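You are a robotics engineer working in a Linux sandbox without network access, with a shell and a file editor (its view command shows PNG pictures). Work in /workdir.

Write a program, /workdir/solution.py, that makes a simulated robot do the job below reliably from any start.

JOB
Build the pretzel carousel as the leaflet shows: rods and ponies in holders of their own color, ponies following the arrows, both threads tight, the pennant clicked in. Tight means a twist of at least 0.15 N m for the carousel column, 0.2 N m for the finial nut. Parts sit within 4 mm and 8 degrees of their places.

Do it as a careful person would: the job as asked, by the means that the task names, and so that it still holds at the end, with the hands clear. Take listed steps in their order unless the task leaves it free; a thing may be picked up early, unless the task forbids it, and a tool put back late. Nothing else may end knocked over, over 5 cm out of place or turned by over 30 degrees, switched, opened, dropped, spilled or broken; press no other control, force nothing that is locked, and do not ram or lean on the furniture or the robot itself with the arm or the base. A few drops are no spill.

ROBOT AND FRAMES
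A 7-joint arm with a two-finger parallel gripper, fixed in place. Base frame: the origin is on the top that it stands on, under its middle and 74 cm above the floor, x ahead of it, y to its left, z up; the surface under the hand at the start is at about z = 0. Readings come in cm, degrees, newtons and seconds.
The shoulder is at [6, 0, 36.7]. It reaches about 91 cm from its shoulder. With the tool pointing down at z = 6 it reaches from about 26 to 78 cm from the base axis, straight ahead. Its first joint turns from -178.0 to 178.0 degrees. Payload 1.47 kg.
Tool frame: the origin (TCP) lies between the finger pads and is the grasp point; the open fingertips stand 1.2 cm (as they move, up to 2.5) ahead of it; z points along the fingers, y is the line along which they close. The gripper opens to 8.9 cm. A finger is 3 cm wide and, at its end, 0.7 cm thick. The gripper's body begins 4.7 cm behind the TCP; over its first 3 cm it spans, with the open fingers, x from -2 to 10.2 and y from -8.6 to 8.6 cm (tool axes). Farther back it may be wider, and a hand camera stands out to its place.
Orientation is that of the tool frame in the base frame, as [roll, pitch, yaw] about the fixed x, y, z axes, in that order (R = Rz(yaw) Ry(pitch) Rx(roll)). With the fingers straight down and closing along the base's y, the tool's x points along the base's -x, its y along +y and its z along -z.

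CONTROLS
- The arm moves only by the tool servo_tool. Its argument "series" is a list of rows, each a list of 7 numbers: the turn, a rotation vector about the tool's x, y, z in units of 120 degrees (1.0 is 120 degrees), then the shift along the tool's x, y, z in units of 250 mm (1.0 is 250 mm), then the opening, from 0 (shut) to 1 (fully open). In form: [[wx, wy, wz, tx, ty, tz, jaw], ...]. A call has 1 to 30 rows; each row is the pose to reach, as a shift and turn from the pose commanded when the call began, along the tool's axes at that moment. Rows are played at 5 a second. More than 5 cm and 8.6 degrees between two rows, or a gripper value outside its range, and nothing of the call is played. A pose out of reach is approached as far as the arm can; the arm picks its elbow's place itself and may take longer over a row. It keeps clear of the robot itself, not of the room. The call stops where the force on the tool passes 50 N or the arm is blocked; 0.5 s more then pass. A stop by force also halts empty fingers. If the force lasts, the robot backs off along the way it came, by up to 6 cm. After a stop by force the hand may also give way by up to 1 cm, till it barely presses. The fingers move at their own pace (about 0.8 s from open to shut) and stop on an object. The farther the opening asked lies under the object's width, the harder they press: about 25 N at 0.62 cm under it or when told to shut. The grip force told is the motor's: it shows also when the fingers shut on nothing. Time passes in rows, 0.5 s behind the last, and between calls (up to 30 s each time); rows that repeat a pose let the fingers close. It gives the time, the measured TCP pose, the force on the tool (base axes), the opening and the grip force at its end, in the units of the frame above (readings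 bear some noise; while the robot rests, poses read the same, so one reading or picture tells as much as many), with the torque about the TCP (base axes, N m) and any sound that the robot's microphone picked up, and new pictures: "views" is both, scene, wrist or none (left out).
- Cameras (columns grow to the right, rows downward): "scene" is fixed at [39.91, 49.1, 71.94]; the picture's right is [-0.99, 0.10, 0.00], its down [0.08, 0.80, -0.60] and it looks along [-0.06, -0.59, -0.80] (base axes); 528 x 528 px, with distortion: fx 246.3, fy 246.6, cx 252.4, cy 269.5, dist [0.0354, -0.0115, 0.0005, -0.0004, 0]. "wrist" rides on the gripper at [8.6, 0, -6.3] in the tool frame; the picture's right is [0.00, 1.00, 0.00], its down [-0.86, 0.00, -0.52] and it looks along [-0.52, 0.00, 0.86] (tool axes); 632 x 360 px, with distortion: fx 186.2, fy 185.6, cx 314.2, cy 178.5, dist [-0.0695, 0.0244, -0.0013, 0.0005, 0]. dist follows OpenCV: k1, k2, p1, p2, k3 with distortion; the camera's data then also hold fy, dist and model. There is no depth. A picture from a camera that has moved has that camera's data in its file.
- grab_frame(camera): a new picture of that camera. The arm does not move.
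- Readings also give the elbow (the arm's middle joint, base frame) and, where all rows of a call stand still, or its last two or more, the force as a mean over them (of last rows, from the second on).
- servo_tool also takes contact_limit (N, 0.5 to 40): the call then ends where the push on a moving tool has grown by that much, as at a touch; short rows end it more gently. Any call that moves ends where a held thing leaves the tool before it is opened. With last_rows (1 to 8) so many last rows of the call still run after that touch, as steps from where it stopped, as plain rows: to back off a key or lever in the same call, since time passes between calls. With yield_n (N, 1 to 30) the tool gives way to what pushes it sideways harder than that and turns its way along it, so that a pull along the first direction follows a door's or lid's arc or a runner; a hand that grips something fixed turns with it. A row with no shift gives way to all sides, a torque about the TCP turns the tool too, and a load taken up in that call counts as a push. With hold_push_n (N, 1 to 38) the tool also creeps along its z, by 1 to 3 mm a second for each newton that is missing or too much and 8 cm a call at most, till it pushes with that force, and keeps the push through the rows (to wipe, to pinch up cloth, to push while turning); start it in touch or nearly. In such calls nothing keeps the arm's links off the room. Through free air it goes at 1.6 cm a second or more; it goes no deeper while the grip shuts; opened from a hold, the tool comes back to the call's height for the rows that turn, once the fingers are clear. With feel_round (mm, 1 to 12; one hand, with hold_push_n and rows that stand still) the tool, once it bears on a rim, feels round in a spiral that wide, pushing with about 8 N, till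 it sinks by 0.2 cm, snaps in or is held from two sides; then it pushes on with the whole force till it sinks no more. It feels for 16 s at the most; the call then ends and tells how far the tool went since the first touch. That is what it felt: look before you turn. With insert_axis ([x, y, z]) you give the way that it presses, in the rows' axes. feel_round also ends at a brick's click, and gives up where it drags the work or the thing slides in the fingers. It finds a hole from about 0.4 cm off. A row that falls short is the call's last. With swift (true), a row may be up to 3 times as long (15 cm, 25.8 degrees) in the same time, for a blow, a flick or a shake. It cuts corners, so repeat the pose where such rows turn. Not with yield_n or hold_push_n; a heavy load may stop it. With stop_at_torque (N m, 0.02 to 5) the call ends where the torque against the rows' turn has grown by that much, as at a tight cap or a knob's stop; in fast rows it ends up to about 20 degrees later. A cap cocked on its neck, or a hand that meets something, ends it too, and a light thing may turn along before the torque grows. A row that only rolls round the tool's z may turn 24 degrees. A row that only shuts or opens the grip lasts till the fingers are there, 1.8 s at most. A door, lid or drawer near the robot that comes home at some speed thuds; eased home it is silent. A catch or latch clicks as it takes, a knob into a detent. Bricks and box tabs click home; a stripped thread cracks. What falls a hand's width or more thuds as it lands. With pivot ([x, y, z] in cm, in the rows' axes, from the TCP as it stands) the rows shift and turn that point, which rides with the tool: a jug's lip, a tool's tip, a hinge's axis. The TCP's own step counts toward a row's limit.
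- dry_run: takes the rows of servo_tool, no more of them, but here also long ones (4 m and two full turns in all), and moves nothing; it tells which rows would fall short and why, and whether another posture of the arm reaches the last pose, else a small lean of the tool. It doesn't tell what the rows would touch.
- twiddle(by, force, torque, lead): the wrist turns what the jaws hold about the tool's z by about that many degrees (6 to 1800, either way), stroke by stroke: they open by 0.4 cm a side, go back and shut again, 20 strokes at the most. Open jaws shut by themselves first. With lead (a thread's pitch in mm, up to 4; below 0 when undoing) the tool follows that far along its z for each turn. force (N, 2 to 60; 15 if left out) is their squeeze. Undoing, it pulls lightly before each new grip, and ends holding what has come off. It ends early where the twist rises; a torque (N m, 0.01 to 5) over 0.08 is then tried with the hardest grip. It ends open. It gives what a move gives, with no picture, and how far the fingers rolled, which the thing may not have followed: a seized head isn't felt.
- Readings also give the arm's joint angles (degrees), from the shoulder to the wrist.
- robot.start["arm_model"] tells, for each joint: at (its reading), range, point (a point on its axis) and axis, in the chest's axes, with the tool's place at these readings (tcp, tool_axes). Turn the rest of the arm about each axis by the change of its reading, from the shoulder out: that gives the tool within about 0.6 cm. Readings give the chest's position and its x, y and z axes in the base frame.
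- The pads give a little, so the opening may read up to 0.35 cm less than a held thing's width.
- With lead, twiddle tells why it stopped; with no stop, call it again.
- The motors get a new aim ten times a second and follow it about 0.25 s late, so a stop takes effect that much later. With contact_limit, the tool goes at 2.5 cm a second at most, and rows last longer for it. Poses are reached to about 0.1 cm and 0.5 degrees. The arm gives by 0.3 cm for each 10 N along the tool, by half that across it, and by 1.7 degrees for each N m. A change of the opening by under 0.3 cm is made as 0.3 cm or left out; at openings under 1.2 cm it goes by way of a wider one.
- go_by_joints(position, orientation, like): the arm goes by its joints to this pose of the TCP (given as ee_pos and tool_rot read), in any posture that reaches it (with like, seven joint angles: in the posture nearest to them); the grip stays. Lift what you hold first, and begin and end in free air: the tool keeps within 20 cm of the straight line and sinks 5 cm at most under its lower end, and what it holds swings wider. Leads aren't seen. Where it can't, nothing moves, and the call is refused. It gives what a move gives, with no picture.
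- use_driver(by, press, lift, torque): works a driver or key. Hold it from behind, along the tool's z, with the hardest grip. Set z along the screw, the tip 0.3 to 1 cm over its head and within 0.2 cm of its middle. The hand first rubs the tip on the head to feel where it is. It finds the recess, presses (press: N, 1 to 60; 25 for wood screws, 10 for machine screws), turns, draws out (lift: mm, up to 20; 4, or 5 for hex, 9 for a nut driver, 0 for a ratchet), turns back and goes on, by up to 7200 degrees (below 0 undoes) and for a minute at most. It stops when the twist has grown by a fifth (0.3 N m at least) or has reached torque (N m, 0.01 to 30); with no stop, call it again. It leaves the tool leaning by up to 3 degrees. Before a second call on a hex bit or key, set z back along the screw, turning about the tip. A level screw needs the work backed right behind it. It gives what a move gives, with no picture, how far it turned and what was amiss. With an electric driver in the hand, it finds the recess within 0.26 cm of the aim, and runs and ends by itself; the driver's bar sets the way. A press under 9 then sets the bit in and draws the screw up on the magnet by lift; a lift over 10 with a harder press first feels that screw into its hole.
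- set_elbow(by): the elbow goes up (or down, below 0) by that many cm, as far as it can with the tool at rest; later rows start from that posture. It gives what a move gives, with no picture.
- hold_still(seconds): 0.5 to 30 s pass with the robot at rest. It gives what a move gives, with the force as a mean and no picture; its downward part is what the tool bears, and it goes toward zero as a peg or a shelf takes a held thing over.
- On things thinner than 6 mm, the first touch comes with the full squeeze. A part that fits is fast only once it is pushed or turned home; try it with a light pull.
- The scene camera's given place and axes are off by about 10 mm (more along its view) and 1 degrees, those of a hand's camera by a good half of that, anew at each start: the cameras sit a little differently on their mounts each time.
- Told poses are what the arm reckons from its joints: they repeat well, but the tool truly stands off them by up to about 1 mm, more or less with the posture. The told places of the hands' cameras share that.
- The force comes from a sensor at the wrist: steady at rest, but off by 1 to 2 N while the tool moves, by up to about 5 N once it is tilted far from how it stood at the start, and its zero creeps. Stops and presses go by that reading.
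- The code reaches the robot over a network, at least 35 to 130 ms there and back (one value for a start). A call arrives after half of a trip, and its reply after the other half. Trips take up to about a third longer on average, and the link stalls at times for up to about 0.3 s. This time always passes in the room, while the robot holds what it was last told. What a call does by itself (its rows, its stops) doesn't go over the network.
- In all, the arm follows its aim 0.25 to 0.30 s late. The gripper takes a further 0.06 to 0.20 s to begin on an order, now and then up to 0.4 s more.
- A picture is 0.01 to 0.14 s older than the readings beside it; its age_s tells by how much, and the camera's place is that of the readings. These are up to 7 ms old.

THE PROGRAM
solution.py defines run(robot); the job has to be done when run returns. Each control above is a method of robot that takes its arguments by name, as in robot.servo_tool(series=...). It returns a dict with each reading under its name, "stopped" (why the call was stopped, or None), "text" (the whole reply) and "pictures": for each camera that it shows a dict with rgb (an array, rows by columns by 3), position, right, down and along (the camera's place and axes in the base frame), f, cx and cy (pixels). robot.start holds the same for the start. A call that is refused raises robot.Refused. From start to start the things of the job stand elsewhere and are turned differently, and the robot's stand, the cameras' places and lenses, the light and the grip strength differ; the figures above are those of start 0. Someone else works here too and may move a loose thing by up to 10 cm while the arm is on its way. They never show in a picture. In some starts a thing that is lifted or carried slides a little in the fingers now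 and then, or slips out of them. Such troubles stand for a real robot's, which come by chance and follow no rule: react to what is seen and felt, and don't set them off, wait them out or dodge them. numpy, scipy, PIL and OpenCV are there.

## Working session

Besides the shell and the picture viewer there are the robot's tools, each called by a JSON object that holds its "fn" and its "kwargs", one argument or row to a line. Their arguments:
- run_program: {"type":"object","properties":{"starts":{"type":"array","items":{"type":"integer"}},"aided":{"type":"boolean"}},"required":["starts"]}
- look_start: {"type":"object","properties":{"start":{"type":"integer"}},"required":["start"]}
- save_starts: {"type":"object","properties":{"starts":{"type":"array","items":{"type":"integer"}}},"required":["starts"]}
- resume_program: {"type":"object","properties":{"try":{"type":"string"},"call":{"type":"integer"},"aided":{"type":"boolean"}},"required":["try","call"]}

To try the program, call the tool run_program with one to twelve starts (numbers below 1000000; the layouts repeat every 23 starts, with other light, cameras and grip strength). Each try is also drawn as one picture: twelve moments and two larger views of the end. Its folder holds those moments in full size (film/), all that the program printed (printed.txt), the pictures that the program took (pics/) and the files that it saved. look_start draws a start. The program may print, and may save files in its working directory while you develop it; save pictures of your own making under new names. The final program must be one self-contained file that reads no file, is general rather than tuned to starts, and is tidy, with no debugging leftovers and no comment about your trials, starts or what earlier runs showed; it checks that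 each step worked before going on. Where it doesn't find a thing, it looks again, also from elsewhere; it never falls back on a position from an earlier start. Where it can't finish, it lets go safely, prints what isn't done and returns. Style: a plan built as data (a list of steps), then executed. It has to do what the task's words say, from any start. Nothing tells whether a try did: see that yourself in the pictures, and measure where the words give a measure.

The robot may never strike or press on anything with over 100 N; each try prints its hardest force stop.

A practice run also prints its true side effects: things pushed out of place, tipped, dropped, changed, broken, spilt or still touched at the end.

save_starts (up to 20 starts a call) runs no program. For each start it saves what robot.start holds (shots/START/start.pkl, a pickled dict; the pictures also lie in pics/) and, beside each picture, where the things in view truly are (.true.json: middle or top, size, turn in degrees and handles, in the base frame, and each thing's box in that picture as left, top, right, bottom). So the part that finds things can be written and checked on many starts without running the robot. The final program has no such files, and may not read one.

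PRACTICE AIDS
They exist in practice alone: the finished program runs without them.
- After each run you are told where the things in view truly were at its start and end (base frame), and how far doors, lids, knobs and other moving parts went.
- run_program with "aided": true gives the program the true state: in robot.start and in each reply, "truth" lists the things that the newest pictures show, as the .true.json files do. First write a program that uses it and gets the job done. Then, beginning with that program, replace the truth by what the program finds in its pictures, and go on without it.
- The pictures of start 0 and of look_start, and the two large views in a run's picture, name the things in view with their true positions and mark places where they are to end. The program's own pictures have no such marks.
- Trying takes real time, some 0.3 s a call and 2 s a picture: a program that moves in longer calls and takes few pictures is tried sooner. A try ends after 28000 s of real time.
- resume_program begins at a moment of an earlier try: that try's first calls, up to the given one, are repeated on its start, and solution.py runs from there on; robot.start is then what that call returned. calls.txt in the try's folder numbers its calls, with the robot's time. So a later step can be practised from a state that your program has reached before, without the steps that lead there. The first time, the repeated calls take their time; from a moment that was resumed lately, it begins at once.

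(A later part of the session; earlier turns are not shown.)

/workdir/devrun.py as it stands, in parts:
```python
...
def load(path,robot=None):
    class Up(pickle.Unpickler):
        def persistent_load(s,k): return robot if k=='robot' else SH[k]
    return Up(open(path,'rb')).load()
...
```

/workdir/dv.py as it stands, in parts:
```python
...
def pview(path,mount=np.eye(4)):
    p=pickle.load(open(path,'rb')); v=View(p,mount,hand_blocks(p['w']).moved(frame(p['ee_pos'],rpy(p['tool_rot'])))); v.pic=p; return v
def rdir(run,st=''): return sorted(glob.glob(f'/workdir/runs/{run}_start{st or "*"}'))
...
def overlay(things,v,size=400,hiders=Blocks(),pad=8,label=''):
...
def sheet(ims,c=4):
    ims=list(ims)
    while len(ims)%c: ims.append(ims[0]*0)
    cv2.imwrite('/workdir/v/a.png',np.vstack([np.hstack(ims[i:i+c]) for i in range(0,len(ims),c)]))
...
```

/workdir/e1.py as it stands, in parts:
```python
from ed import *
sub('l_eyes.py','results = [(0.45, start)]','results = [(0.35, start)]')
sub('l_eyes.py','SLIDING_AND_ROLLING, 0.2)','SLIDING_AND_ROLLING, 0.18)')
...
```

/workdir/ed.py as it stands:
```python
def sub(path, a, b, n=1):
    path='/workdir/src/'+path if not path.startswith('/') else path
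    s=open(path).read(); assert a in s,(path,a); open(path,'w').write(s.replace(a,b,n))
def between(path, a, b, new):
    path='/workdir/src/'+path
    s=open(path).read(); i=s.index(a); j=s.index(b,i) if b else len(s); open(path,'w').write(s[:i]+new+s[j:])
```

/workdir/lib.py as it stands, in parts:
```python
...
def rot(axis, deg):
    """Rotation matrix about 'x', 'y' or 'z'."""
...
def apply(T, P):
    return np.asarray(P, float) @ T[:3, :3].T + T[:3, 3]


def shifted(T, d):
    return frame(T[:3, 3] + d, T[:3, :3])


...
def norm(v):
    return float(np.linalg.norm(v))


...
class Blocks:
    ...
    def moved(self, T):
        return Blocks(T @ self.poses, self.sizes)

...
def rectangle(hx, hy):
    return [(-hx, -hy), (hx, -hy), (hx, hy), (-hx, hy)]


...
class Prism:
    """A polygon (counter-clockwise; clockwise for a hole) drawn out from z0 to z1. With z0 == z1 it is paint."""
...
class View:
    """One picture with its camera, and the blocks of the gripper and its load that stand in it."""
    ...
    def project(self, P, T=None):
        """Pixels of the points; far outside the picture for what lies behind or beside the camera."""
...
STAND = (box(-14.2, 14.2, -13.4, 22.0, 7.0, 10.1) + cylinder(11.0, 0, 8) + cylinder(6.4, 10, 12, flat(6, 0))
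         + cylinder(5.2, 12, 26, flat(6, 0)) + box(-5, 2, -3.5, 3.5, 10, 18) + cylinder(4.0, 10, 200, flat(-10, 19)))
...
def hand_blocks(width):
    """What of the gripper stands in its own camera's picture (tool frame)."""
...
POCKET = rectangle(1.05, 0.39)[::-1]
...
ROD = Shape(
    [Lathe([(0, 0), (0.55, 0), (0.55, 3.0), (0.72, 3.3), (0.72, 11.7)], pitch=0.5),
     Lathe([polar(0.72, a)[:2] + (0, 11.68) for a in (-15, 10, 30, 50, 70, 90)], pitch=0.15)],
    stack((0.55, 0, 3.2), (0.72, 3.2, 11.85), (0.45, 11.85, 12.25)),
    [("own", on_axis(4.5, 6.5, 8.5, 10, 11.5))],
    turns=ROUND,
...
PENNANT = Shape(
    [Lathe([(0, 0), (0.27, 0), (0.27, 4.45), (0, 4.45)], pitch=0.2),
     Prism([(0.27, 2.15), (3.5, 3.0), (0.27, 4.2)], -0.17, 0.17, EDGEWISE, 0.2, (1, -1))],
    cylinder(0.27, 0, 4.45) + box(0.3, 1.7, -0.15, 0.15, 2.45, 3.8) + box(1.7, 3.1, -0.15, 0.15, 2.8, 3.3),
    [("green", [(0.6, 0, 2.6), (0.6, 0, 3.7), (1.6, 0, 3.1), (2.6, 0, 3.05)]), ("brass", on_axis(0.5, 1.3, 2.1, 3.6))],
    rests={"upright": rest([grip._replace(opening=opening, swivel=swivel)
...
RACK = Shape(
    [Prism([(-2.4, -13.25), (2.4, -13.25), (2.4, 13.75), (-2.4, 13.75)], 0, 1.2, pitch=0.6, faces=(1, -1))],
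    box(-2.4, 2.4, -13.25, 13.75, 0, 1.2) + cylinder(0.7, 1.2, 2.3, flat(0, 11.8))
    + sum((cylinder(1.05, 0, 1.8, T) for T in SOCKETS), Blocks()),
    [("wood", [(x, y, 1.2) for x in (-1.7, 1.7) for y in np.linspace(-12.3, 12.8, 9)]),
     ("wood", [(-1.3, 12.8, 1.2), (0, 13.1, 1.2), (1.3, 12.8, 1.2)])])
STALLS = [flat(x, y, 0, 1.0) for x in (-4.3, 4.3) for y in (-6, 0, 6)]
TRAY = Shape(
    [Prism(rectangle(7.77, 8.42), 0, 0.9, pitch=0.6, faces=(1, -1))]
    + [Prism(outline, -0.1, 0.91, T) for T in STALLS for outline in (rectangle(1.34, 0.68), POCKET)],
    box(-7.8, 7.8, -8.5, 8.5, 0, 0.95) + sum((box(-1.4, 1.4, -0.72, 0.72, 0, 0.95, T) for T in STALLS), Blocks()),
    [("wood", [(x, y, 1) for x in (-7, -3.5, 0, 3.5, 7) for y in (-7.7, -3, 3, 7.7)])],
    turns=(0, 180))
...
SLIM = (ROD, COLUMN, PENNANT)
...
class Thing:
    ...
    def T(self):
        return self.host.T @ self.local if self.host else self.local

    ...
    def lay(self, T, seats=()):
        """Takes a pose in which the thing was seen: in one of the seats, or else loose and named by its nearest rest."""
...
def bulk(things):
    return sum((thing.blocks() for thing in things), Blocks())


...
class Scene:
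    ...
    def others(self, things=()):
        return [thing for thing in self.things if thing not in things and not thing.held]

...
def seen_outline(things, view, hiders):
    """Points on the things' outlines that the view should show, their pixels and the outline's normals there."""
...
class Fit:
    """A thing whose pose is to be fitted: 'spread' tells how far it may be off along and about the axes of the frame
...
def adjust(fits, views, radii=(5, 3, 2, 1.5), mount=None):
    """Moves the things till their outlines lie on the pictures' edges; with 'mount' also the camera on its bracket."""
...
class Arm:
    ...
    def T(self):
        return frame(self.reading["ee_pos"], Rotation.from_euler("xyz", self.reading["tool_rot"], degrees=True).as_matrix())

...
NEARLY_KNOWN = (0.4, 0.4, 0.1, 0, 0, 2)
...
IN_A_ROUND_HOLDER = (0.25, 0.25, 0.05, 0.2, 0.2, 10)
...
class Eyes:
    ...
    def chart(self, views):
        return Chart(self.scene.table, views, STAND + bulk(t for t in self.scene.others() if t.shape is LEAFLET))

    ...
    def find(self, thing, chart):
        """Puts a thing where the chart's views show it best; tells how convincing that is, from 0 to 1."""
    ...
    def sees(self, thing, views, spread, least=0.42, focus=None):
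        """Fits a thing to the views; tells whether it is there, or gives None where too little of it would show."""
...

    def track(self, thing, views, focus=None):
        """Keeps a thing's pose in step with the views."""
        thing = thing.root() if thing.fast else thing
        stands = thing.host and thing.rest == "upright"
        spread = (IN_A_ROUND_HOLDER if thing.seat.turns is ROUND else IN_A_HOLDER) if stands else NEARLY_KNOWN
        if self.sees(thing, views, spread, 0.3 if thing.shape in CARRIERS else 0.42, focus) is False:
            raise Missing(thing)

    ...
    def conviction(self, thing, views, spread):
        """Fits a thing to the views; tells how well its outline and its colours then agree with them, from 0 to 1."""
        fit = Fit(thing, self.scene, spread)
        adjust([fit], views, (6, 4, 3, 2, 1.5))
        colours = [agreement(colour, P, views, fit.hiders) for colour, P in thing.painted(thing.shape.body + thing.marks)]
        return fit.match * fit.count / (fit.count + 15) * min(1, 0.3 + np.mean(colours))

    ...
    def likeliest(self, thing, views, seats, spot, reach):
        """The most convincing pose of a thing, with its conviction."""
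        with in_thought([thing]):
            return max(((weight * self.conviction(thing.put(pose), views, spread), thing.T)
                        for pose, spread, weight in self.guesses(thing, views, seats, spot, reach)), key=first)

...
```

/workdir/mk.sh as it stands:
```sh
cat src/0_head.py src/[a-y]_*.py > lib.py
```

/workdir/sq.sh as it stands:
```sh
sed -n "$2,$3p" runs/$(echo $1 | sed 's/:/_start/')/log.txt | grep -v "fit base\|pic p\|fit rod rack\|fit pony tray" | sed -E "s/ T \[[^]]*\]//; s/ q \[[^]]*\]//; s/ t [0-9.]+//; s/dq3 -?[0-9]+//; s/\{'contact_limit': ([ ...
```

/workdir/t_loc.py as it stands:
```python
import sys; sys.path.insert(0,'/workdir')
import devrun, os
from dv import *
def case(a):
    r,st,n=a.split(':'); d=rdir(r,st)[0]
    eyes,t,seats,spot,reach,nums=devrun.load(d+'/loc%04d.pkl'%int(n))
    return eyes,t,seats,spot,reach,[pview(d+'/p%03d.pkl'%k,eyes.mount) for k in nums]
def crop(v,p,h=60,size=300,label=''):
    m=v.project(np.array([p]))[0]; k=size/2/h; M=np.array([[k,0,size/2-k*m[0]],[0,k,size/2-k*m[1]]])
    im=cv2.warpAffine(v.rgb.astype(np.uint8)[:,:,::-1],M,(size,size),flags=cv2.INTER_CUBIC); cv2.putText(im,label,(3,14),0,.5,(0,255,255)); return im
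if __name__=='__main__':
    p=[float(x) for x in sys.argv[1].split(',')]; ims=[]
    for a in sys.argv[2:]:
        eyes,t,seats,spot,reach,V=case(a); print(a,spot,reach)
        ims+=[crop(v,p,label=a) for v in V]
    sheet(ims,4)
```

```bash
cd /workdir && n=$(grep -n "done: seat the yellow pony" runs/051_start2312/log.txt | head -1 | cut -d: -f1); sh sq.sh 051:2312 $((n+1)) $((n+130)) | grep -v TOUCH | head -44 | cut -c1-130; grep "^##" runs/051_start2312/log.txt | grep "blue"
```

```text
322 n1 d0.00 [23.63,-32.13,19.93] [178.3,22.1,-173.7] F [-0.3,-0.3,-0.1] w 1.96
323 go_by dq 3 [35.6,-36.35,35.71] [-162.3,15.1,-130.6] F [-0.4,0.0,0.0] w 1.96
324 go_by dq 0 [44.78,-25.69,21.45] [-179.9,14.8,-78.3] F [0.0,-0.2,0.3] w 1.96
 fit blue pony n68 m0.91 [-0.06 -0.05 -0. ] [ 0. -0. -0.5] | err [ 0.05 -0.11] z0 1.0/1.0 tilt 0 dyaw -0.9
326 c7.0 n5 d11.30 [44.75,-25.8,10.22] [-180.0,14.9,-79.0] F [-0.4,-0.4,-0.1] w 1.96
 fit blue pony n48 m0.88 [-0.03 -0.06 -0.01] [0. 0. 0.4] | err [ 0.02 -0.17] z0 1.0/1.0 tilt 0 dyaw -0.4
328 c7.0 n2 d1.90 [44.79,-25.83,8.35] [180.0,14.9,-78.5] F [-0.2,-0.5,0.1] w 1.96
329 c4.0 n5 d1.60 [44.76,-25.83,6.68] [180.0,14.9,-78.5] F [-0.4,-0.3,0.1] w 1.96
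330 n1 d0.00 [44.76,-25.83,6.67] [180.0,14.9,-78.5] F [-0.4,-0.4,0.1] w 0.8
331 n3 d1.60 [44.72,-25.82,8.32] [180.0,14.9,-78.5] F [-0.1,-0.3,-0.3] w 0.8
332 n2 d0.00 [44.73,-25.82,8.31] [180.0,14.9,-78.5] F [-0.2,-0.4,-0.3] w 0.8
333 n13 d13.20 [44.79,-25.7,21.53] [180.0,14.9,-78.5] F [0.0,-0.3,-0.2] w 0.8
334 go_by dq 3 [48.92,-16.24,21.48] [180.0,14.8,101.6] F [-0.4,-0.1,0.1] w 0.8
 fit blue pony HELD n41 m0.73 [-0. 0.09 0.08] [-0.3 0. -0. ] | err [-0. 0.12] z0 15.9/15.8 tilt 0 dyaw -0.4
336 c7.0 n5 d11.32 [49.07,-16.34,10.2] [179.6,15.0,101.4] F [-0.3,0.0,0.1] w 0.8
 fit blue pony HELD n42 m0.69 [-0. -0.02 0.1 ] [-0.1 0. -0. ] | err [0.05 0.11] z0 4.6/4.5 tilt 0 dyaw -0.5
338 c7.0 n2 d1.91 [49.11,-16.48,8.32] [179.6,15.0,101.4] F [-0.2,-0.2,0.1] w 0.8
339 c3.0 n27 d2.60 [49.06,-16.48,7.77] [179.6,15.0,101.4] F [-0.4,-0.3,0.4] w 0.8
340 c4.0 n23 d2.10 [49.06,-16.48,7.77] [179.6,15.0,101.4] F [-0.4,-0.1,0.4] w 0.8
 fit blue pony HELD n42 m0.74 [-0. 0. 0.1] [-0. -0. -0.] | err [0.04 0.17] z0 2.2/2.1 tilt 0 dyaw -0.5
342 n2 d0.50 [49.08,-16.5,8.28] [179.6,15.0,101.4] F [-0.4,-0.1,0.0] w 0.8
 fit blue pony HELD n44 m0.77 [-0. -0.02 0.1 ] [-0.2 -0. -0. ] | err [0.04 0.15] z0 2.7/2.6 tilt 0 dyaw -0.5
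344 c7.0 n2 d0.17 [49.26,-16.56,8.21] [179.6,15.0,101.9] F [-0.4,0.0,-0.1] w 0.8
345 c3.0 n28 d2.61 [49.28,-16.56,7.77] [179.6,15.0,101.9] F [-0.3,-0.3,0.2] w 0.8
346 c4.0 n23 d2.10 [49.26,-16.55,7.77] [179.6,15.0,101.9] F [-0.4,0.0,0.6] w 0.8
347 n2 d0.50 [49.24,-16.59,8.27] [179.6,15.0,101.9] F [-0.2,-0.2,-0.3] w 0.8
 fit blue pony HELD n41 m0.73 [-0. 0.03 0.11] [ 0.4 -0. -0. ] | err [0.03 0.17] z0 2.7/2.6 tilt 0 dyaw 0.0
349 c7.0 n2 d0.17 [49.17,-16.45,8.29] [179.4,14.6,101.3] F [-0.3,-0.2,-0.1] w 0.8
350 c3.0 n28 d2.60 [49.19,-16.44,7.78] [179.4,14.6,101.3] F [-0.5,-0.2,0.4] w 0.8
351 c4.0 n23 d2.11 [49.19,-16.49,7.78] [179.4,14.6,101.3] F [-0.7,-0.2,0.6] w 0.8
352 n2 d0.50 [49.18,-16.46,8.29] [179.4,14.6,101.3] F [-0.3,-0.1,-0.2] w 0.8
 fit blue pony HELD n41 m0.73 [-0. -0. 0.1] [ 0.1 -0. 0. ] | err [0.07 0.12] z0 2.7/2.6 tilt 1 dyaw -0.5
354 c7.0 n2 d0.16 [49.23,-16.6,8.25] [-179.8,14.9,101.5] F [-0.4,0.0,-0.1] w 0.8
355 c3.0 n28 d2.62 [49.18,-16.58,7.75] [-179.8,14.9,101.5] F [-0.4,-0.1,0.6] w 0.8
356 c4.0 n22 d2.08 [49.18,-16.62,7.75] [-179.8,14.9,101.5] F [-0.5,0.0,0.7] w 0.8
357 n2 d0.50 [49.2,-16.63,8.29] [-179.9,14.9,101.5] F [-0.3,0.0,-0.1] w 0.8
 fit blue pony HELD n44 m0.73 [-0. -0.05 0.11] [-0.6 -0. -0. ] | err [0.02 0.12] z0 2.7/2.6 tilt 0 dyaw 0.5
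## seat the blue pony: the blue pony doesn't go in [1140s]
## seat the blue pony: the blue pony doesn't go in [1288s]
## done: seat the blue pony [1473s]
## done: seat the blue pony [1522s]
```

```bash
cd /workdir && cat > t_x.py <<'E'
import sys; sys.path.insert(0,'/workdir')
import devrun,pickle,re
from lib import *
d='runs/051_start2312'; L=open(d+'/log.txt').read().split('\n')
for l in L:
    m=re.match(r'(\d+) pic p(\d+)',l)
    if not m or not 300<int(m[1])<480: continue
    p=pickle.load(open(d+'/p%s.pkl'%m[2],'rb')); e=devrun.load(d+'/s%s.pkl'%m[2])
    tray=[t for t in e.scene.things if t.shape is TRAY][0]; R=rot('z',-78)[:2,:2]
    st=min((apply(tray.T,T[:3,3])[:2] for T in STALLS),key=lambda x:norm(x-(48.8,-16.1)))
    held=[x for x in p['truth'] if 'pony' in x['name'] and x['centre'][2]>4.3 and x['centre'][0]>40]
    ref=[x['centre'][:2] for x in p['truth'] if x['name']=='purple pony']
    print(m[1],'stall est-true',((st-(48.8,-16.1))@R).round(2),'held-true',[((np.array(x['centre'][:2])-(48.8,-16.1))@R).round(2).tolist()+[x['centre'][2],x['tilt']] for x in held],ref)
E
python3 t_x.py | awk 'NR<22 || NR%2==0'; grep "fit pony tray" runs/051_start2312/log.txt | head -8
```

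```text
302 stall est-true [0.06 0.14] held-true [] [[54.7, -14.8], [56.5, -23.3]]
304 stall est-true [0.06 0.14] held-true [] [[54.7, -14.8], [56.5, -23.3]]
313 stall est-true [0.06 0.14] held-true [] [[54.7, -14.8], [56.5, -23.3]]
315 stall est-true [0.06 0.14] held-true [] [[54.7, -14.8], [56.5, -23.3]]
321 stall est-true [0.06 0.14] held-true [] [[54.7, -14.8], [56.5, -23.3]]
325 stall est-true [0.06 0.14] held-true [] [[54.7, -14.8], [56.5, -23.3]]
327 stall est-true [0.06 0.14] held-true [] [[54.7, -14.8], [56.5, -23.3]]
335 stall est-true [0.06 0.14] held-true [[0.24, 0.15, 18.8, 0]] [[54.7, -14.8], [56.5, -23.3]]
337 stall est-true [0.23 0.27] held-true [[0.36, 0.23, 7.5, 0]] [[54.7, -14.8], [56.5, -23.3]]
341 stall est-true [0.4  0.26] held-true [[0.55, 0.19, 5.1, 0]] [[54.7, -14.8], [56.5, -23.3]]
343 stall est-true [0.53 0.24] held-true [[0.55, 0.19, 5.6, 0]] [[54.7, -14.8], [56.5, -23.3]]
348 stall est-true [0.47 0.4 ] held-true [[0.69, 0.36, 5.6, 0]] [[54.7, -14.9], [56.5, -23.3]]
353 stall est-true [0.46 0.41] held-true [[0.47, 0.31, 5.6, 1]] [[54.7, -14.9], [56.5, -23.3]]
358 stall est-true [0.45 0.38] held-true [[0.67, 0.27, 5.6, 0]] [[54.7, -14.9], [56.5, -23.3]]
363 stall est-true [0.44 0.43] held-true [[0.57, 0.29, 5.6, 1]] [[54.7, -14.9], [56.5, -23.3]]
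368 stall est-true [0.48 0.32] held-true [[0.71, 0.46, 5.6, 1]] [[54.7, -14.9], [56.5, -23.3]]
373 stall est-true [0.45 0.36] held-true [[0.38, 0.33, 5.6, 0]] [[54.7, -14.9], [56.5, -23.3]]
380 stall est-true [0.5  0.42] held-true [] [[54.7, -14.9], [56.5, -23.3]]
382 stall est-true [0.5  0.42] held-true [[-11.78, 16.71, 13.4, 15]] [[54.7, -14.9], [56.5, -23.3]]
384 stall est-true [0.5  0.42] held-true [[0.65, 23.27, 13.3, 15]] [[54.7, -14.9], [56.5, -23.3]]
386 stall est-true [0.5  0.42] held-true [[5.1, 18.24, 9.2, 30]] [[54.7, -14.9], [56.5, -23.3]]
390 stall est-true [0.5  0.42] held-true [] [[54.7, -14.9], [56.5, -23.3]]
396 stall est-true [0.05 0.13] held-true [[0.22, 0.06, 18.8, 0]] [[54.7, -14.9], [56.5, -23.3]]
402 stall est-true [0.43 0.23] held-true [[0.55, 0.19, 5.1, 0]] [[54.7, -14.9], [56.5, -23.3]]
409 stall est-true [0.53 0.23] held-true [[0.75, 0.15, 5.6, 1]] [[54.7, -14.9], [56.5, -23.3]]
419 stall est-true [0.51 0.3 ] held-true [[0.77, 0.25, 5.6, 1]] [[54.7, -14.9], [56.5, -23.3]]
429 stall est-true [0.51 0.27] held-true [[0.67, 0.27, 5.6, 1]] [[54.7, -14.9], [56.5, -23.3]]
441 stall est-true [0.49 0.42] held-true [] [[54.7, -14.9], [56.5, -23.3]]
445 stall est-true [0.49 0.42] held-true [[0.65, 23.27, 13.4, 15]] [[54.7, -14.9], [56.5, -23.3]]
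451 stall est-true [0.49 0.42] held-true [] [[54.7, -14.9], [56.5, -23.3]]
464 stall est-true [0.09 0.1 ] held-true [] [[54.7, -14.9], [56.5, -23.3]]
468 stall est-true [0.09 0.1 ] held-true [] [[54.7, -14.9], [56.5, -23.3]]
473 stall est-true [0.09 0.1 ] held-true [] [[54.7, -14.9], [56.5, -23.3]]
   fit pony tray  n940 m0.48 [-0.01  0.18 -0.  ] [0.  0.  1.9] 
   fit pony tray  n940 m0.49 [-0.02 -0.52 -0.  ] [ 0.   0.  -0.5] 
   fit pony tray  n158 m0.59 [ 0.15 -0.14 -0.1 ] [ 0.   0.  -0.3] 
   fit pony tray  n92 m0.62 [ 0.05 -0.17 -0.03] [-0.   0.   0.3] 
   fit pony tray  n90 m0.67 [ 0.01 -0.13 -0.04] [-0.  0. -0.] 
   fit pony tray  n109 m0.54 [ 0.15  0.1  -0.  ] [0. 0. 0.] 
   fit pony tray  n97 m0.60 [-0.01  0.01 -0.01] [ 0.   0.  -0.2] 
   fit pony tray  n94 m0.60 [-0.04 -0.   -0.02] [-0.   0.  -0.1] 
```

```bash
cd /workdir && cat dv.py | head -30; cat > t_x.py <<'E'
from t_loc import *
from lib import *
import re
d='runs/051_start2312'; L=open(d+'/log.txt').read()
P={int(a):b for a,b in re.findall(r'(\d+) pic p(\d+)',L)}
e0=devrun.load(d+'/s%s.pkl'%P[335]); T0=[t for t in e0.scene.things if t.shape is TRAY][0].local
ims=[]
for c in (337,341):
    e=devrun.load(d+'/s%s.pkl'%P[c]); tray=[t for t in e.scene.things if t.shape is TRAY][0]; tray.local=T0
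    p=pickle.load(open(d+'/p%s.pkl'%P[c],'rb'))
    v=View(p,e.mount,hand_blocks(e.arm.width).moved(e.arm.T),bulk(e.arm.guests))
    Pp,uv,n=seen_outline([tray],v,STAND+bulk(e.scene.others([tray])))
    m=v.project(np.array([(48.8,-16.1,1)]))[0]; k=3; M=np.array([[k,0,320-k*m[0]],[0,k,200-k*m[1]]])
    im=cv2.warpAffine(p['rgb'][:,:,::-1].copy(),M,(640,400),flags=cv2.INTER_CUBIC); ims.append(im.copy())
    for u in uv: cv2.circle(im,tuple(int(x) for x in M@np.r_[u,1]),2,(0,0,255),-1)
    ims.append(im)
sheet(ims,2)
E
python3 t_x.py
```

```text
import sys; sys.path.insert(0,'/workdir')
import pickle,glob,time
from lib import *
import geo
np.set_printoptions(precision=2,suppress=True,linewidth=170)
def rpy(r): return Rotation.from_euler('xyz',r,degrees=True).as_matrix()
def pview(path,mount=np.eye(4)):
    p=pickle.load(open(path,'rb')); v=View(p,mount,hand_blocks(p['w']).moved(frame(p['ee_pos'],rpy(p['tool_rot'])))); v.pic=p; return v
def rdir(run,st=''): return sorted(glob.glob(f'/workdir/runs/{run}_start{st or "*"}'))
def true_things(truth):
    out=[]
    for t in truth:
        n=t['name']; c=np.array(t['centre']); z0=t['foot_top_z'][0]
        sh={'base':BASE,'guide':GUIDE,'rod':ROD,'pony':PONY,'canopy':CANOPY,'column':COLUMN,'nut':NUT}.get(n.split()[-1])
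        if sh is None: continue
        th=Thing(n,sh,n.split()[0] if sh in(ROD,PONY) else None)
        if sh is COLUMN and t['tilt']>45: th.put(flat(c[0],c[1],t['yaw'])@flat(-8.54,0)@sh.rests['lying'].pose)
        else: th.put(flat(c[0],c[1],t['yaw'],z0))
        out.append(th)
    return out
def overlay(things,v,size=400,hiders=Blocks(),pad=8,label=''):
    P,uv,n=seen_outline(things,v,hiders)
    if not len(uv): return np.zeros((size,size,3),np.uint8)
    m=(uv.min(0)+uv.max(0))/2; h=np.ptp(uv,axis=0).max()/2+pad; k=size/2/h
    M=np.array([[k,0,size/2-k*m[0]],[0,k,size/2-k*m[1]]])
    im=cv2.warpAffine(v.rgb.astype(np.uint8)[:,:,::-1],M,(size,size),flags=cv2.INTER_CUBIC)
    for q in uv: cv2.circle(im,tuple(np.round((M@[*q,1])*16).astype(int)),14,(0,0,255),-1,cv2.LINE_AA,4)
    cv2.putText(im,label,(3,14),0,.5,(0,255,255))
    return im
def sheet(ims,c=4):
```

View /workdir/v/a.png

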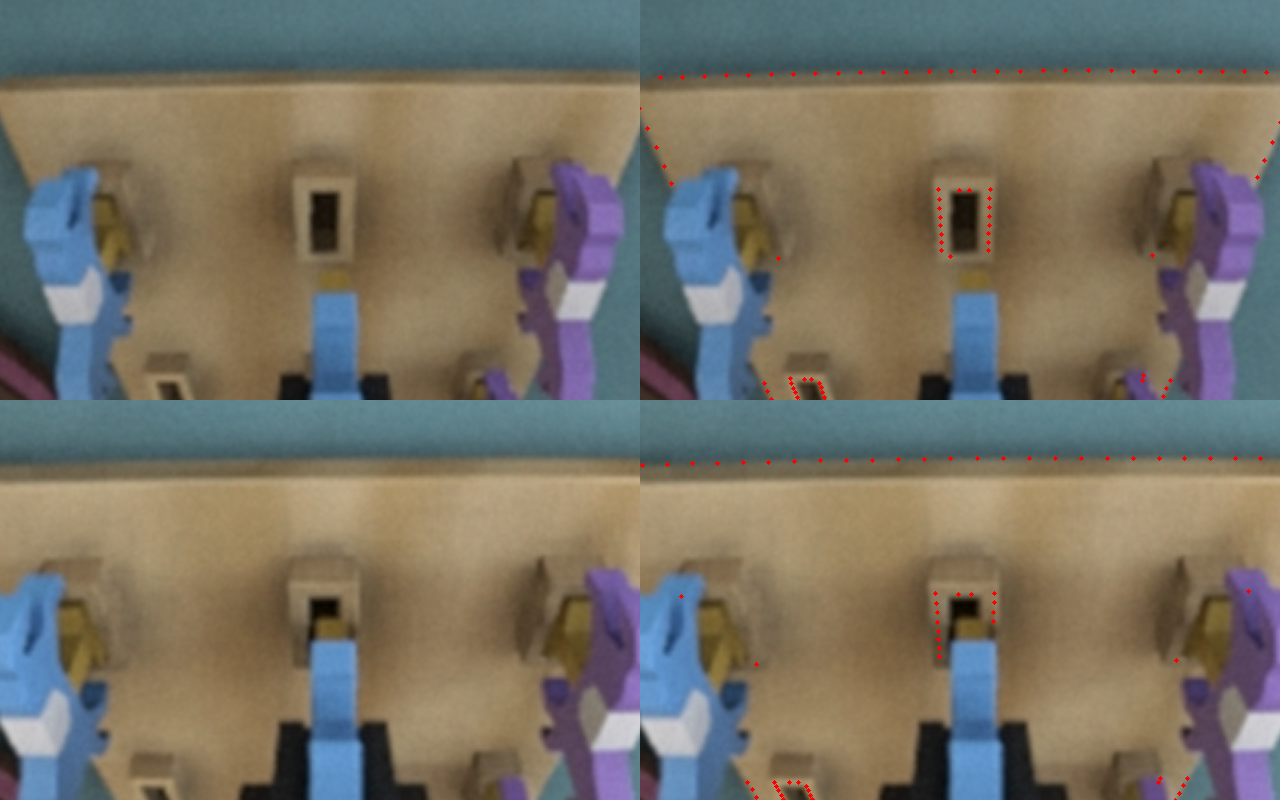

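```bash
cd /workdir && grep -n "class Prism" -A36 src/b_solids.py; grep -c "fit pony tray" runs/04[1237]_*/log.txt runs/051_*/log.txt runs/03[89]*/log.txt runs/040*/log.txt 2>/dev/null| grep -v ":[0-2]$" | tr '\n' ' '
```

```text
131:class Prism:
132-    """A polygon (counter-clockwise; clockwise for a hole) drawn out from z0 to z1. With z0 == z1 it is paint."""
133-
134-    def __init__(self, polygon, z0, z1, T=np.eye(4), pitch=0.3, faces=(1,)):
135-        self.T = T
136-        corners = np.c_[np.array(polygon, float), np.zeros(len(polygon))]
137-        self.paint = z0 == z1
138-        rows = []
139-        for a, b in zip(corners, np.roll(corners, -1, axis=0)):
140-            side = np.cross(b - a, UP) / norm(b - a)
141-            for face in faces if norm(b - a) > 0.25 else ():
142-                P = spaced(a, b, pitch, 0.1) + (z1 if face > 0 else z0) * UP
143-                rows.append(np.c_[P, np.tile(np.r_[b - a, side, face * UP], (len(P), 1))])
144-        self.rows = np.concatenate(rows)
145-
146-    def outline(self, eye):
147-        P, along, side, cap = np.split(self.rows, 4, axis=1)
148-        sees_side, sees_cap = ((eye - P) * side).sum(axis=1) > 0, ((eye - P) * cap).sum(axis=1) > 0
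149-        if self.paint:
150-            return np.c_[P, along, side][sees_cap]
151-        return np.c_[P, along, side + cap][sees_side != sees_cap]
152-
153-
runs/041_start230/log.txt:7 runs/041_start231/log.txt:12 runs/041_start233/log.txt:4 runs/041_start234/log.txt:12 runs/041_start235/log.txt:11 runs/041_start238/log.txt:30 runs/041_start240/log.txt:8 runs/041_start241/log.txt:9 runs/042_start240/log.txt:13 runs/042_start242/log.txt:4 runs/042_start243/log.txt:14 runs/042_start244/log.txt:11 runs/042_start245/log.txt:8 runs/042_start246/log.txt:4 runs/042_start247/log.txt:10 runs/042_start248/log.txt:16 runs/042_start249/log.txt:6 runs/042_start251/log.txt:10 runs/042_start252/log.txt:25 runs/043_start243/log.txt:7 runs/043_start245/log.txt:4 runs/043_start251/log.txt:8 runs/047_start1025/log.txt:14 runs/047_start1026/log.txt:9 runs/047_start1029/log.txt:14 runs/047_start1034/log.txt:22 runs/051_start2300/log.txt:4 runs/051_start2312/log.txt:22 runs/051_start2313/log.txt:13 runs/051_start2314/log.txt:10 runs/051_start2317/log.txt:31 runs/051_start2322/log.txt:14 runs/038_start7/log.txt:20 runs/038_start8/log.txt:11 runs/038_start9/log.txt:4 runs/039_start1/log.txt:14 runs/039_start3/log.txt:4 runs/040_start10/log.txt:8 runs/040_start13/log.txt:6 runs/040_start20/log.txt:16 runs/040_start5/log.txt:8 
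```

```bash
cd /workdir && cat > t_tray.py <<'E'
from t_loc import *
from lib import *
import re,lib
old=list(TRAY.solids)
pk=[Prism(POCKET,.91,.91,T,.15) for T in STALLS]
VAR={'cur':old,'none':None,'pocket':old+pk,'pocket+top':old+pk+[Prism(rectangle(7.77,8.42),.9,.9,pitch=.6)],
 'only':[Prism(rectangle(7.77,8.42),.9,.9,pitch=.6)]+[Prism(rectangle(1.34,.68),-.1,.91,T) for T in STALLS]+pk,'pk':pk}
if not os.path.exists('tray.pkl'):
  C=[]
  for d in sum((rdir(r) for r in('041','042','047','051')),[]):
    L=open(d+'/log.txt').read().split('## prepared')[1]
    nums=[m[1] for m in re.finditer(r'pic p(\d+)\n(   fit .*HELD.*\n)*   fit pony tray',L)]
    if not nums: continue
    tr={}
    for k in range(13,-1,-1):
        for x in pickle.load(open(d+'/p%03d.pkl'%k,'rb'))['truth']:
            if 'pony' in x['name']: tr[tuple(np.round(x['centre'][:2]))]=x
    j=devrun.load(sorted(glob.glob(d+'/job*.pkl'))[0]); C.append((d,nums,list(tr.values()),j.kit.tray.local))
  pickle.dump(C,open('tray.pkl','wb'))
E={k:[] for k in VAR}; M={k:[] for k in VAR}
for d,nums,tr,T0 in pickle.load(open('tray.pkl','rb')):
    S=[]
    for n in nums[:8]:
        e=devrun.load(d+'/s%s.pkl'%n); p=pickle.load(open(d+'/p%s.pkl'%n,'rb'))
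        if e.arm.guests: S.append((e,View(p,e.mount,hand_blocks(e.arm.width).moved(e.arm.T),bulk(e.arm.guests))))
    for k,sol in VAR.items():
        T=T0
        for e,v in S:
            tray=[t for t in e.scene.things if t.shape is TRAY][0]; tray.local=T; h=e.arm.guests[0].T[:3,3]
            st=min(STALLS,key=lambda s:norm((apply(T,s[:3,3])-h)[:2])); x=min(tr,key=lambda x:norm(h[:2]-x['centre'][:2]))
            if sol:
                TRAY.solids=sol; f=Fit(tray,e.scene,NEARLY_KNOWN,focus=apply(T,st[:3,3])); adjust([f],[v],(6,4,2.5,1.5)); M[k].append((f.match,f.count)); tray.local=T
                e.sees(tray,[v],NEARLY_KNOWN,.3,apply(T,st[:3,3]))
            T=tray.local
            if h[2]<6: E[k].append(((apply(T,st[:3,3])-x['centre'])@T[:3,:3])[:2])
for k in VAR:
    A=np.abs(E[k]); print(k,len(A),'rms',np.sqrt((A**2).mean(0)),'p90',np.percentile(A,90,axis=0),'max',A.max(0),M[k] and np.percentile(M[k],[0,10,50],axis=0).T.tolist())
E
python3 t_tray.py
```

```text
cur 129 rms [0.32 0.16] p90 [0.49 0.27] max [1.26 0.43] [[0.3793103448275862, 0.5398230088495575, 0.6195652173913043], [71.0, 91.0, 136.0]]
none 129 rms [0.07 0.07] p90 [0.11 0.11] max [0.21 0.14] []
pocket 129 rms [0.28 0.16] p90 [0.4  0.25] max [1.23 0.67] [[0.44155844155844154, 0.602803738317757, 0.711864406779661], [77.0, 134.0, 238.0]]
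pocket+top 129 rms [0.29 0.14] p90 [0.39 0.23] max [1.25 0.39] [[0.3333333333333333, 0.576530612244898, 0.7150997150997151], [119.0, 196.0, 311.0]]
only 129 rms [0.28 0.15] p90 [0.38 0.23] max [1.24 0.46] [[0.36666666666666664, 0.5506329113924051, 0.6893203883495146], [75.0, 128.0, 216.0]]
pk 129 rms [0.29 0.15] p90 [0.42 0.24] max [1.21 0.36] [[0.0, 0.803921568627451, 0.9770114942528736], [3.0, 39.0, 102.0]]
```

```bash
cd /workdir && python3 - <<'E'
s=open('t_tray.py').read()
s=s.replace("    for k,sol in VAR.items():\n","    n0=len(E['cur'])\n    for k,sol in VAR.items():\n")
s=s.replace("for k in VAR:\n    A=","""    p=pickle.load(open(d+'/p%s.pkl'%nums[:8][-1],'rb')); sh=[min((np.array(y['centre'])-x['centre'] for x in tr),key=norm) for y in p['truth'] if 'pony' in y['name'] and y['centre'][2]==4.0]
    if len(E['cur'])>n0: print(d[14:].replace('_start',':'),len(E['cur'])-n0,*[E[k][-1] for k in ('cur','pocket+top','only','pk')],'shift',(np.mean(sh,axis=0)@T0[:3,:3])[:2] if sh else '')
for k in ():\n    A=""")
open('t_x.py','w').write(s)
E
python3 t_x.py
```

```text
041:230 4 [ 0.29 -0.01] [ 0.27 -0.05] [ 0.28 -0.05] [ 0.25 -0.02] shift [ 0.18 -0.02]
041:231 7 [ 0.16 -0.03] [0.19 0.03] [0.18 0.04] [ 0.38 -0.3 ] shift 
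041:233 1 [ 0.07 -0.07] [0.05 0.3 ] [0.04 0.3 ] [0.03 0.16] shift [0.   0.02]
041:234 4 [0.33 0.22] [0.32 0.11] [0.32 0.11] [0.32 0.11] shift 
041:235 3 [ 0.35 -0.14] [ 0.34 -0.18] [ 0.28 -0.22] [ 0.28 -0.14] shift 
041:238 6 [-0.2   0.19] [-0.2   0.18] [-0.2   0.18] [-0.23  0.14] shift [-0.1   0.02]
041:240 3 [-0.16 -0.12] [-0.15 -0.11] [-0.14 -0.1 ] [-0.13 -0.08] shift 
041:241 2 [ 0.19 -0.  ] [ 0.21 -0.02] [ 0.22 -0.03] [ 0.24 -0.04] shift 
042:240 5 [-0.   -0.03] [ 0.01 -0.02] [ 0.   -0.01] [-0.01  0.02] shift [0. 0.]
042:242 1 [ 0.09 -0.06] [ 0.09 -0.06] [ 0.09 -0.06] [ 0.08 -0.02] shift [ 0.07 -0.02]
042:243 7 [ 0.12 -0.12] [ 0.13 -0.13] [ 0.17 -0.13] [ 0.17 -0.1 ] shift 
042:244 7 [0.42 0.05] [0.36 0.15] [0.37 0.19] [ 0.21 -0.12] shift [0.2  0.09]
042:245 3 [0.21 0.03] [0.18 0.21] [0.18 0.13] [0.19 0.06] shift 
042:246 1 [0.06 0.11] [ 0.05 -0.06] [ 0.05 -0.05] [0.05 0.03] shift 
042:247 4 [0.34 0.11] [ 0.33 -0.02] [ 0.34 -0.03] [0.33 0.11] shift 
042:248 6 [ 0.34 -0.2 ] [ 0.21 -0.22] [ 0.18 -0.11] [ 0.13 -0.27] shift [ 0.18 -0.08]
042:249 3 [ 0.31 -0.09] [ 0.31 -0.13] [ 0.31 -0.14] [ 0.17 -0.13] shift 
042:251 5 [0.27 0.04] [ 0.25 -0.11] [ 0.25 -0.1 ] [ 0.25 -0.08] shift 
042:252 7 [0.32 0.05] [0.35 0.04] [0.33 0.05] [0.11 0.09] shift [ 0.   -0.07]
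047:1025 7 [-1.26 -0.39] [-1.25 -0.38] [-1.24 -0.38] [-1.21 -0.36] shift 
047:1026 4 [ 0.82 -0.13] [ 0.78 -0.12] [ 0.78 -0.17] [ 0.78 -0.16] shift 
047:1029 6 [0.26 0.03] [0.25 0.05] [ 0.27 -0.1 ] [ 0.18 -0.1 ] shift [0.17 0.05]
047:1034 4 [-0.16 -0.12] [-0.26  0.06] [-0.19 -0.17] [-0.13 -0.01] shift [-0.11 -0.05]
051:2300 1 [ 0.24 -0.01] [ 0.25 -0.03] [ 0.22 -0.01] [0.23 0.07] shift [ 0.14 -0.04]
051:2312 7 [-0.48 -0.33] [ 0.02 -0.13] [ 0.08 -0.13] [-0.13 -0.13] shift [-0.02  0.01]
051:2313 6 [ 0.67 -0.34] [ 0.52 -0.27] [ 0.43 -0.26] [ 0.58 -0.23] shift 
051:2314 5 [0.31 0.17] [0.32 0.2 ] [0.31 0.21] [ 0.17 -0.03] shift 
051:2317 5 [-0.15  0.07] [-0.19  0.1 ] [-0.2  -0.04] [-0.18 -0.12] shift [0. 0.]
051:2322 5 [ 0.2  -0.04] [ 0.19 -0.2 ] [ 0.18 -0.21] [ 0.18 -0.2 ] shift [ 0.2 -0.1]
```

```bash
cd /workdir && python3 - <<'E'
from ed import sub
sub('f_shapes.py','''    [Prism(rectangle(7.77, 8.42), 0, 0.9, pitch=0.6, faces=(1, -1))]
    + [Prism(outline, -0.1, 0.91, T) for T in STALLS for outline in (rectangle(1.34, 0.68), POCKET)],''','''    [Prism(rectangle(7.77, 8.42), 0, 0.9, pitch=0.6, faces=(-1,)), Prism(rectangle(7.77, 8.42), 0.9, 0.9, pitch=0.6)]
    + [solid for T in STALLS for solid in (Prism(rectangle(1.34, 0.68), -0.1, 0.91, T), Prism(POCKET, 0.91, 0.91, T, 0.15))],''')
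E
sh mk.sh; cat > t_y.py <<'E'
from t_loc import *
from lib import *
new=list(TRAY.solids); old=[Prism(rectangle(7.77, 8.42), 0, 0.9, pitch=0.6, faces=(1, -1))]+ [Prism(outline, -0.1, 0.91, T) for T in STALLS for outline in (rectangle(1.34, 0.68), POCKET)]
for d in sum((rdir(r) for r in('041','042','051')),[]):
    j=devrun.load(sorted(glob.glob(d+'/job*.pkl'))[0]); e=j.eyes; t=j.kit.tray; T0=t.T
    V=[pview(d+'/p%03d.pkl'%k,e.mount) for k in range(6)]; ch=e.chart(V); o=''
    for p in j.kit.ponies: p.colour='paint'
    for sol in(old,new):
        TRAY.solids=sol; c=e.find(t,ch); o+=' %.2f/%.2f'%(c,norm((t.T-T0)[:3,3]))
    print(o,end=' |',flush=True)
E
python3 t_y.py
```

```text
 0.84/0.04 0.84/0.04 | 0.77/0.03 0.77/0.04 | 0.85/0.07 0.79/0.03 | 0.85/0.12 0.77/0.13 | 0.75/0.03 0.75/0.05 | 0.84/0.07 0.80/0.07 | 0.79/0.03 0.73/0.03 | 0.84/0.10 0.84/0.13 | 0.80/0.14 0.76/0.14 | 0.84/0.02 0.83/0.04 | 0.81/0.07 0.80/0.05 | 0.69/0.02 0.77/0.07 | 0.78/0.09 0.79/0.06 | 0.87/0.15 0.87/0.09 | 0.79/0.05 0.79/0.05 | 0.91/0.03 0.86/0.04 | 0.77/0.05 0.76/0.04 | 0.78/0.24 0.86/0.11 | 0.92/0.07 0.86/0.14 | 0.75/0.05 0.75/0.05 | 0.89/0.04 0.86/0.02 | 0.84/0.17 0.75/0.15 | 0.91/0.09 0.91/0.08 | 0.79/0.05 0.72/0.04 | 0.86/0.04 0.86/0.04 | 0.84/0.06 0.84/0.06 | 0.72/0.12 0.73/0.03 | 0.80/0.10 0.68/0.11 | 0.83/0.05 0.81/0.02 | 0.79/0.03 0.70/0.02 | 0.84/0.03 0.80/0.03 | 0.76/0.10 0.82/0.06 | 0.87/0.03 0.87/0.05 | 0.86/0.12 0.74/0.10 |
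```

```bash
cd /workdir && grep -A200 "pennant is not" runs/051_start2317/log.txt | grep "locate\|fit penn" | cut -c1-100; grep -h "fit pennant  " runs/04[12]*/log.txt runs/047*/log.txt runs/051*/log.txt | sed -E 's/.* m([0-9.]+) .*/\1/' | sort | tr '\n' ' '; cat > t_x.py <<'E'
from t_loc import *
from lib import *
import re
ims=[]
for d in rdir('051')[:]:
    L=open(d+'/log.txt').read()
    N=re.findall(r'pic p(\d+)\n   fit pennant  ',L)
    for n in N[1:2]+(N[-1:] if len(N)>2 else []):
        e=devrun.load(d+'/s%s.pkl'%n); p=[t for t in e.scene.things if t.shape is PENNANT][0]; v=pview(d+'/p%s.pkl'%n,e.mount)
        f=Fit(p,e.scene,IN_A_ROUND_HOLDER); adjust([f],[v],(6,4,2.5,1.5)); ims.append(overlay([p],v,300,f.hiders,label=d[-4:]+' %.2f'%f.match))
sheet(ims,4)
E
python3 t_x.py
```

```text
   locate pennant 3 conv 0.41 tilt 71 
   locate pennant 6 conv 0.28 tilt 38 
   locate pennant 8 conv 0.87 tilt 6 
   fit pennant  n75 m0.68 [-0.11 -0.02  0.01] [-0.  -0.   0.1] 
   fit pennant  n71 m0.70 [ 0.03 -0.05  0.05] [-0.   0.   0.2] 
   fit pennant  n70 m0.81 [-0.07 -0.17 -0.  ] [ 0.  -0.   1.9] 
   fit pennant  n70 m0.86 [ 0.01 -0.05  0.  ] [ 0.  -0.   0.1] 
0.37 0.42 0.42 0.47 0.49 0.53 0.54 0.60 0.60 0.68 0.68 0.68 0.68 0.69 0.69 0.70 0.70 0.70 0.71 0.72 0.72 0.72 0.72 0.73 0.73 0.73 0.73 0.73 0.74 0.74 0.74 0.74 0.75 0.75 0.75 0.75 0.75 0.76 0.76 0.76 0.76 0.76 0.76 0.76 0.76 0.76 0.76 0.77 0.77 0.77 0.77 0.78 0.78 0.78 0.78 0.78 0.78 0.79 0.79 0.79 0.79 0.79 0.79 0.79 0.79 0.80 0.80 0.80 0.80 0.80 0.80 0.80 0.80 0.81 0.81 0.81 0.81 0.81 0.81 0.81 0.81 0.81 0.81 0.81 0.81 0.82 0.82 0.82 0.82 0.82 0.82 0.83 0.83 0.83 0.83 0.83 0.83 0.83 0.84 0.84 0.84 0.85 0.85 0.85 0.85 0.85 0.85 0.85 0.86 0.86 0.86 0.86 0.86 0.86 0.86 0.87 0.87 0.87 0.87 0.87 0.87 0.87 0.88 0.89 0.89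 0.89 0.89 0.90 0.90 0.90 0.90 0.91 0.91 0.91 0.91 0.91 0.91 0.92 0.92 0.92 0.93 0.93 0.94 0.94 0.94 0.95 0.95 0.95 
```

View /workdir/v/a.png

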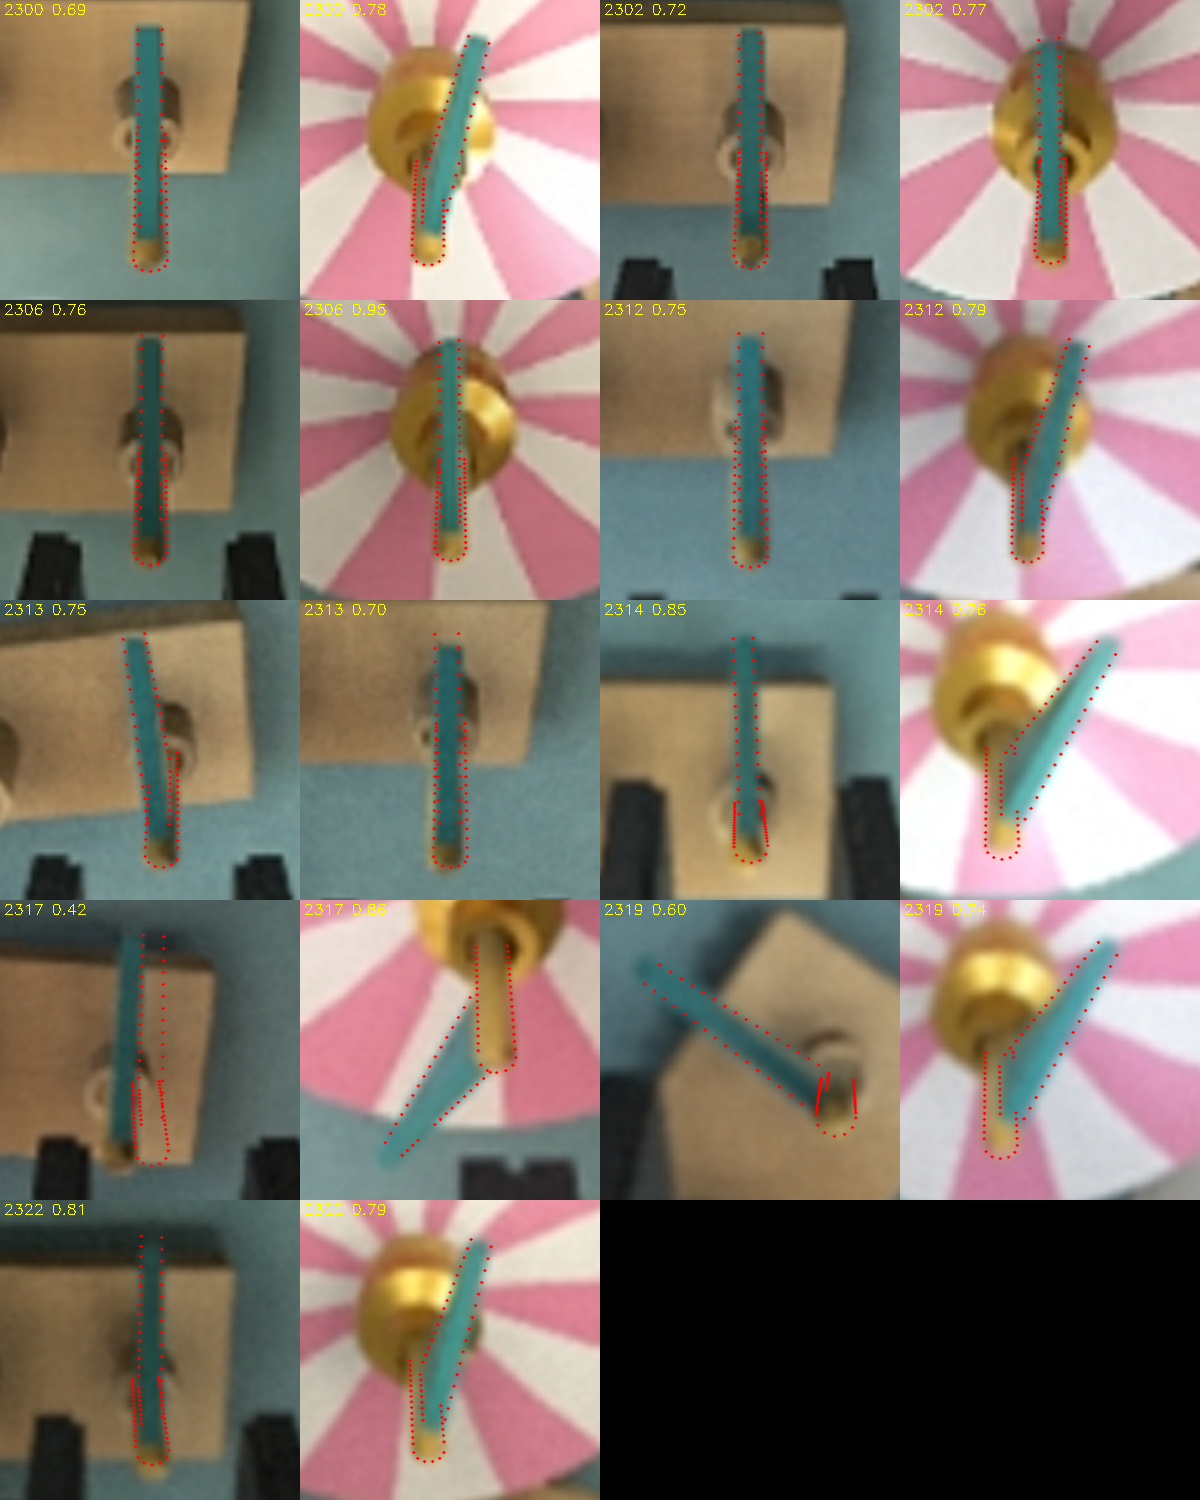

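```bash
cd /workdir && python3 - <<'E'
from ed import sub
sub('l_eyes.py','''        if self.sees(thing, views, spread, 0.3 if''','''        if stands and thing.shape in SLIM:
            self.pick_out(thing, views, spread)
        if self.sees(thing, views, spread, 0.3 if''')
sub('l_eyes.py','''    def track(self, thing, views, focus=None):''','''    def pick_out(self, thing, views, spread):
        """A slim outline may catch on the wrong side of its thing: moves it aside where the fit is clearly better from there."""
        def outcome(aside):
            thing.local = shifted(before, aside * across)
            return self.conviction(thing, views, spread) - 0.15 * bool(aside)

        before, across = thing.local, views[0].T[:3, 0] @ thing.host.T[:3, :3]
        thing.local = shifted(before, max((0, 0.45, -0.45), key=outcome) * across)

    def track(self, thing, views, focus=None):''')
E
sh mk.sh; grep -n "self.told" src/c_view.py; cat > t_x.py <<'E'
from t_loc import *
from lib import *
import re
n=0
for d in rdir('051')+rdir('047')+rdir('042'):
    L=open(d+'/log.txt').read().split('## prepared')[1]
    for m in re.finditer(r'pic p(\d+)\n   fit (pennant|white rod|pink rod)  (.*)\n\d+ servo \{',L):
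        e=devrun.load(d+'/s%s.pkl'%m[1]); v=pview(d+'/p%s.pkl'%m[1],e.mount)
        t=min((t for t in e.scene.things if str(t)==m[2]),key=lambda t:norm((t.T-e.arm.T)[:2,3]))
        if not t.host: continue
        b=t.T; e.pick_out(t,[v],IN_A_ROUND_HOLDER); n+=1
        if norm((t.T-b)[:3,3])>.1:
            f=Fit(t,e.scene,IN_A_ROUND_HOLDER); adjust([f],[v],(6,4,2.5,1.5))
            tr=[x['centre'] for x in v.pic['truth'] if 'pretzel' in x['name']]
            print(d[-4:],m[1],m[2],m[3][:10],m[3].split('|')[-1][:19],'->',round(f.match,2),min((t.T[:2,3]-c[:2] for c in tr),key=norm) if t.shape is ROD else '')
print(n)
for f in sorted(glob.glob('runs/051_start2317/loc09*.pkl'))[:2]:
    eyes,t,seats,spot,reach,V=case('051:2317:'+f[-8:-4]); rack=[x for x in eyes.scene.things if x.shape is RACK][0]; b=rack.T
    conv,T=eyes.likeliest(rack,V,[],rack.T[:3,3],20); rack.lay(T); print(conv,(T-b)[:3,3]); c,T=eyes.likeliest(t,V,seats,spot,reach); print(c,T[:3,2:].T)
E
python3 t_x.py
```

```text
50:        self.told = frame(picture["position"], u @ vt)
51:        self.T = self.told @ mount
2313 033 pink rod n57 m0.46   err [-0.02 -0.01]  -> 0.77 [-0.16 -0.07]
2313 143 pennant n79 m0.49  n79 m0.49 [0.   0.0 -> 0.82 
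2317 207 pennant n71 m0.42  n71 m0.42 [0.03 0.0 -> 0.76 
t249 118 pennant n80 m0.54  n80 m0.54 [ 0.05 -0 -> 0.8 
406
0.6751724137931036 [ 0.42 -0.8   0.  ]
0.672319445649949 [[-0.05 -0.04  1.  ]
 [23.88 -0.23  1.17]]
0.6990654205607477 [ 0.38 -0.84 -0.  ]
0.7317073170731707 [[-0.05 -0.03  1.  ]
 [23.83 -0.24  1.25]]
```

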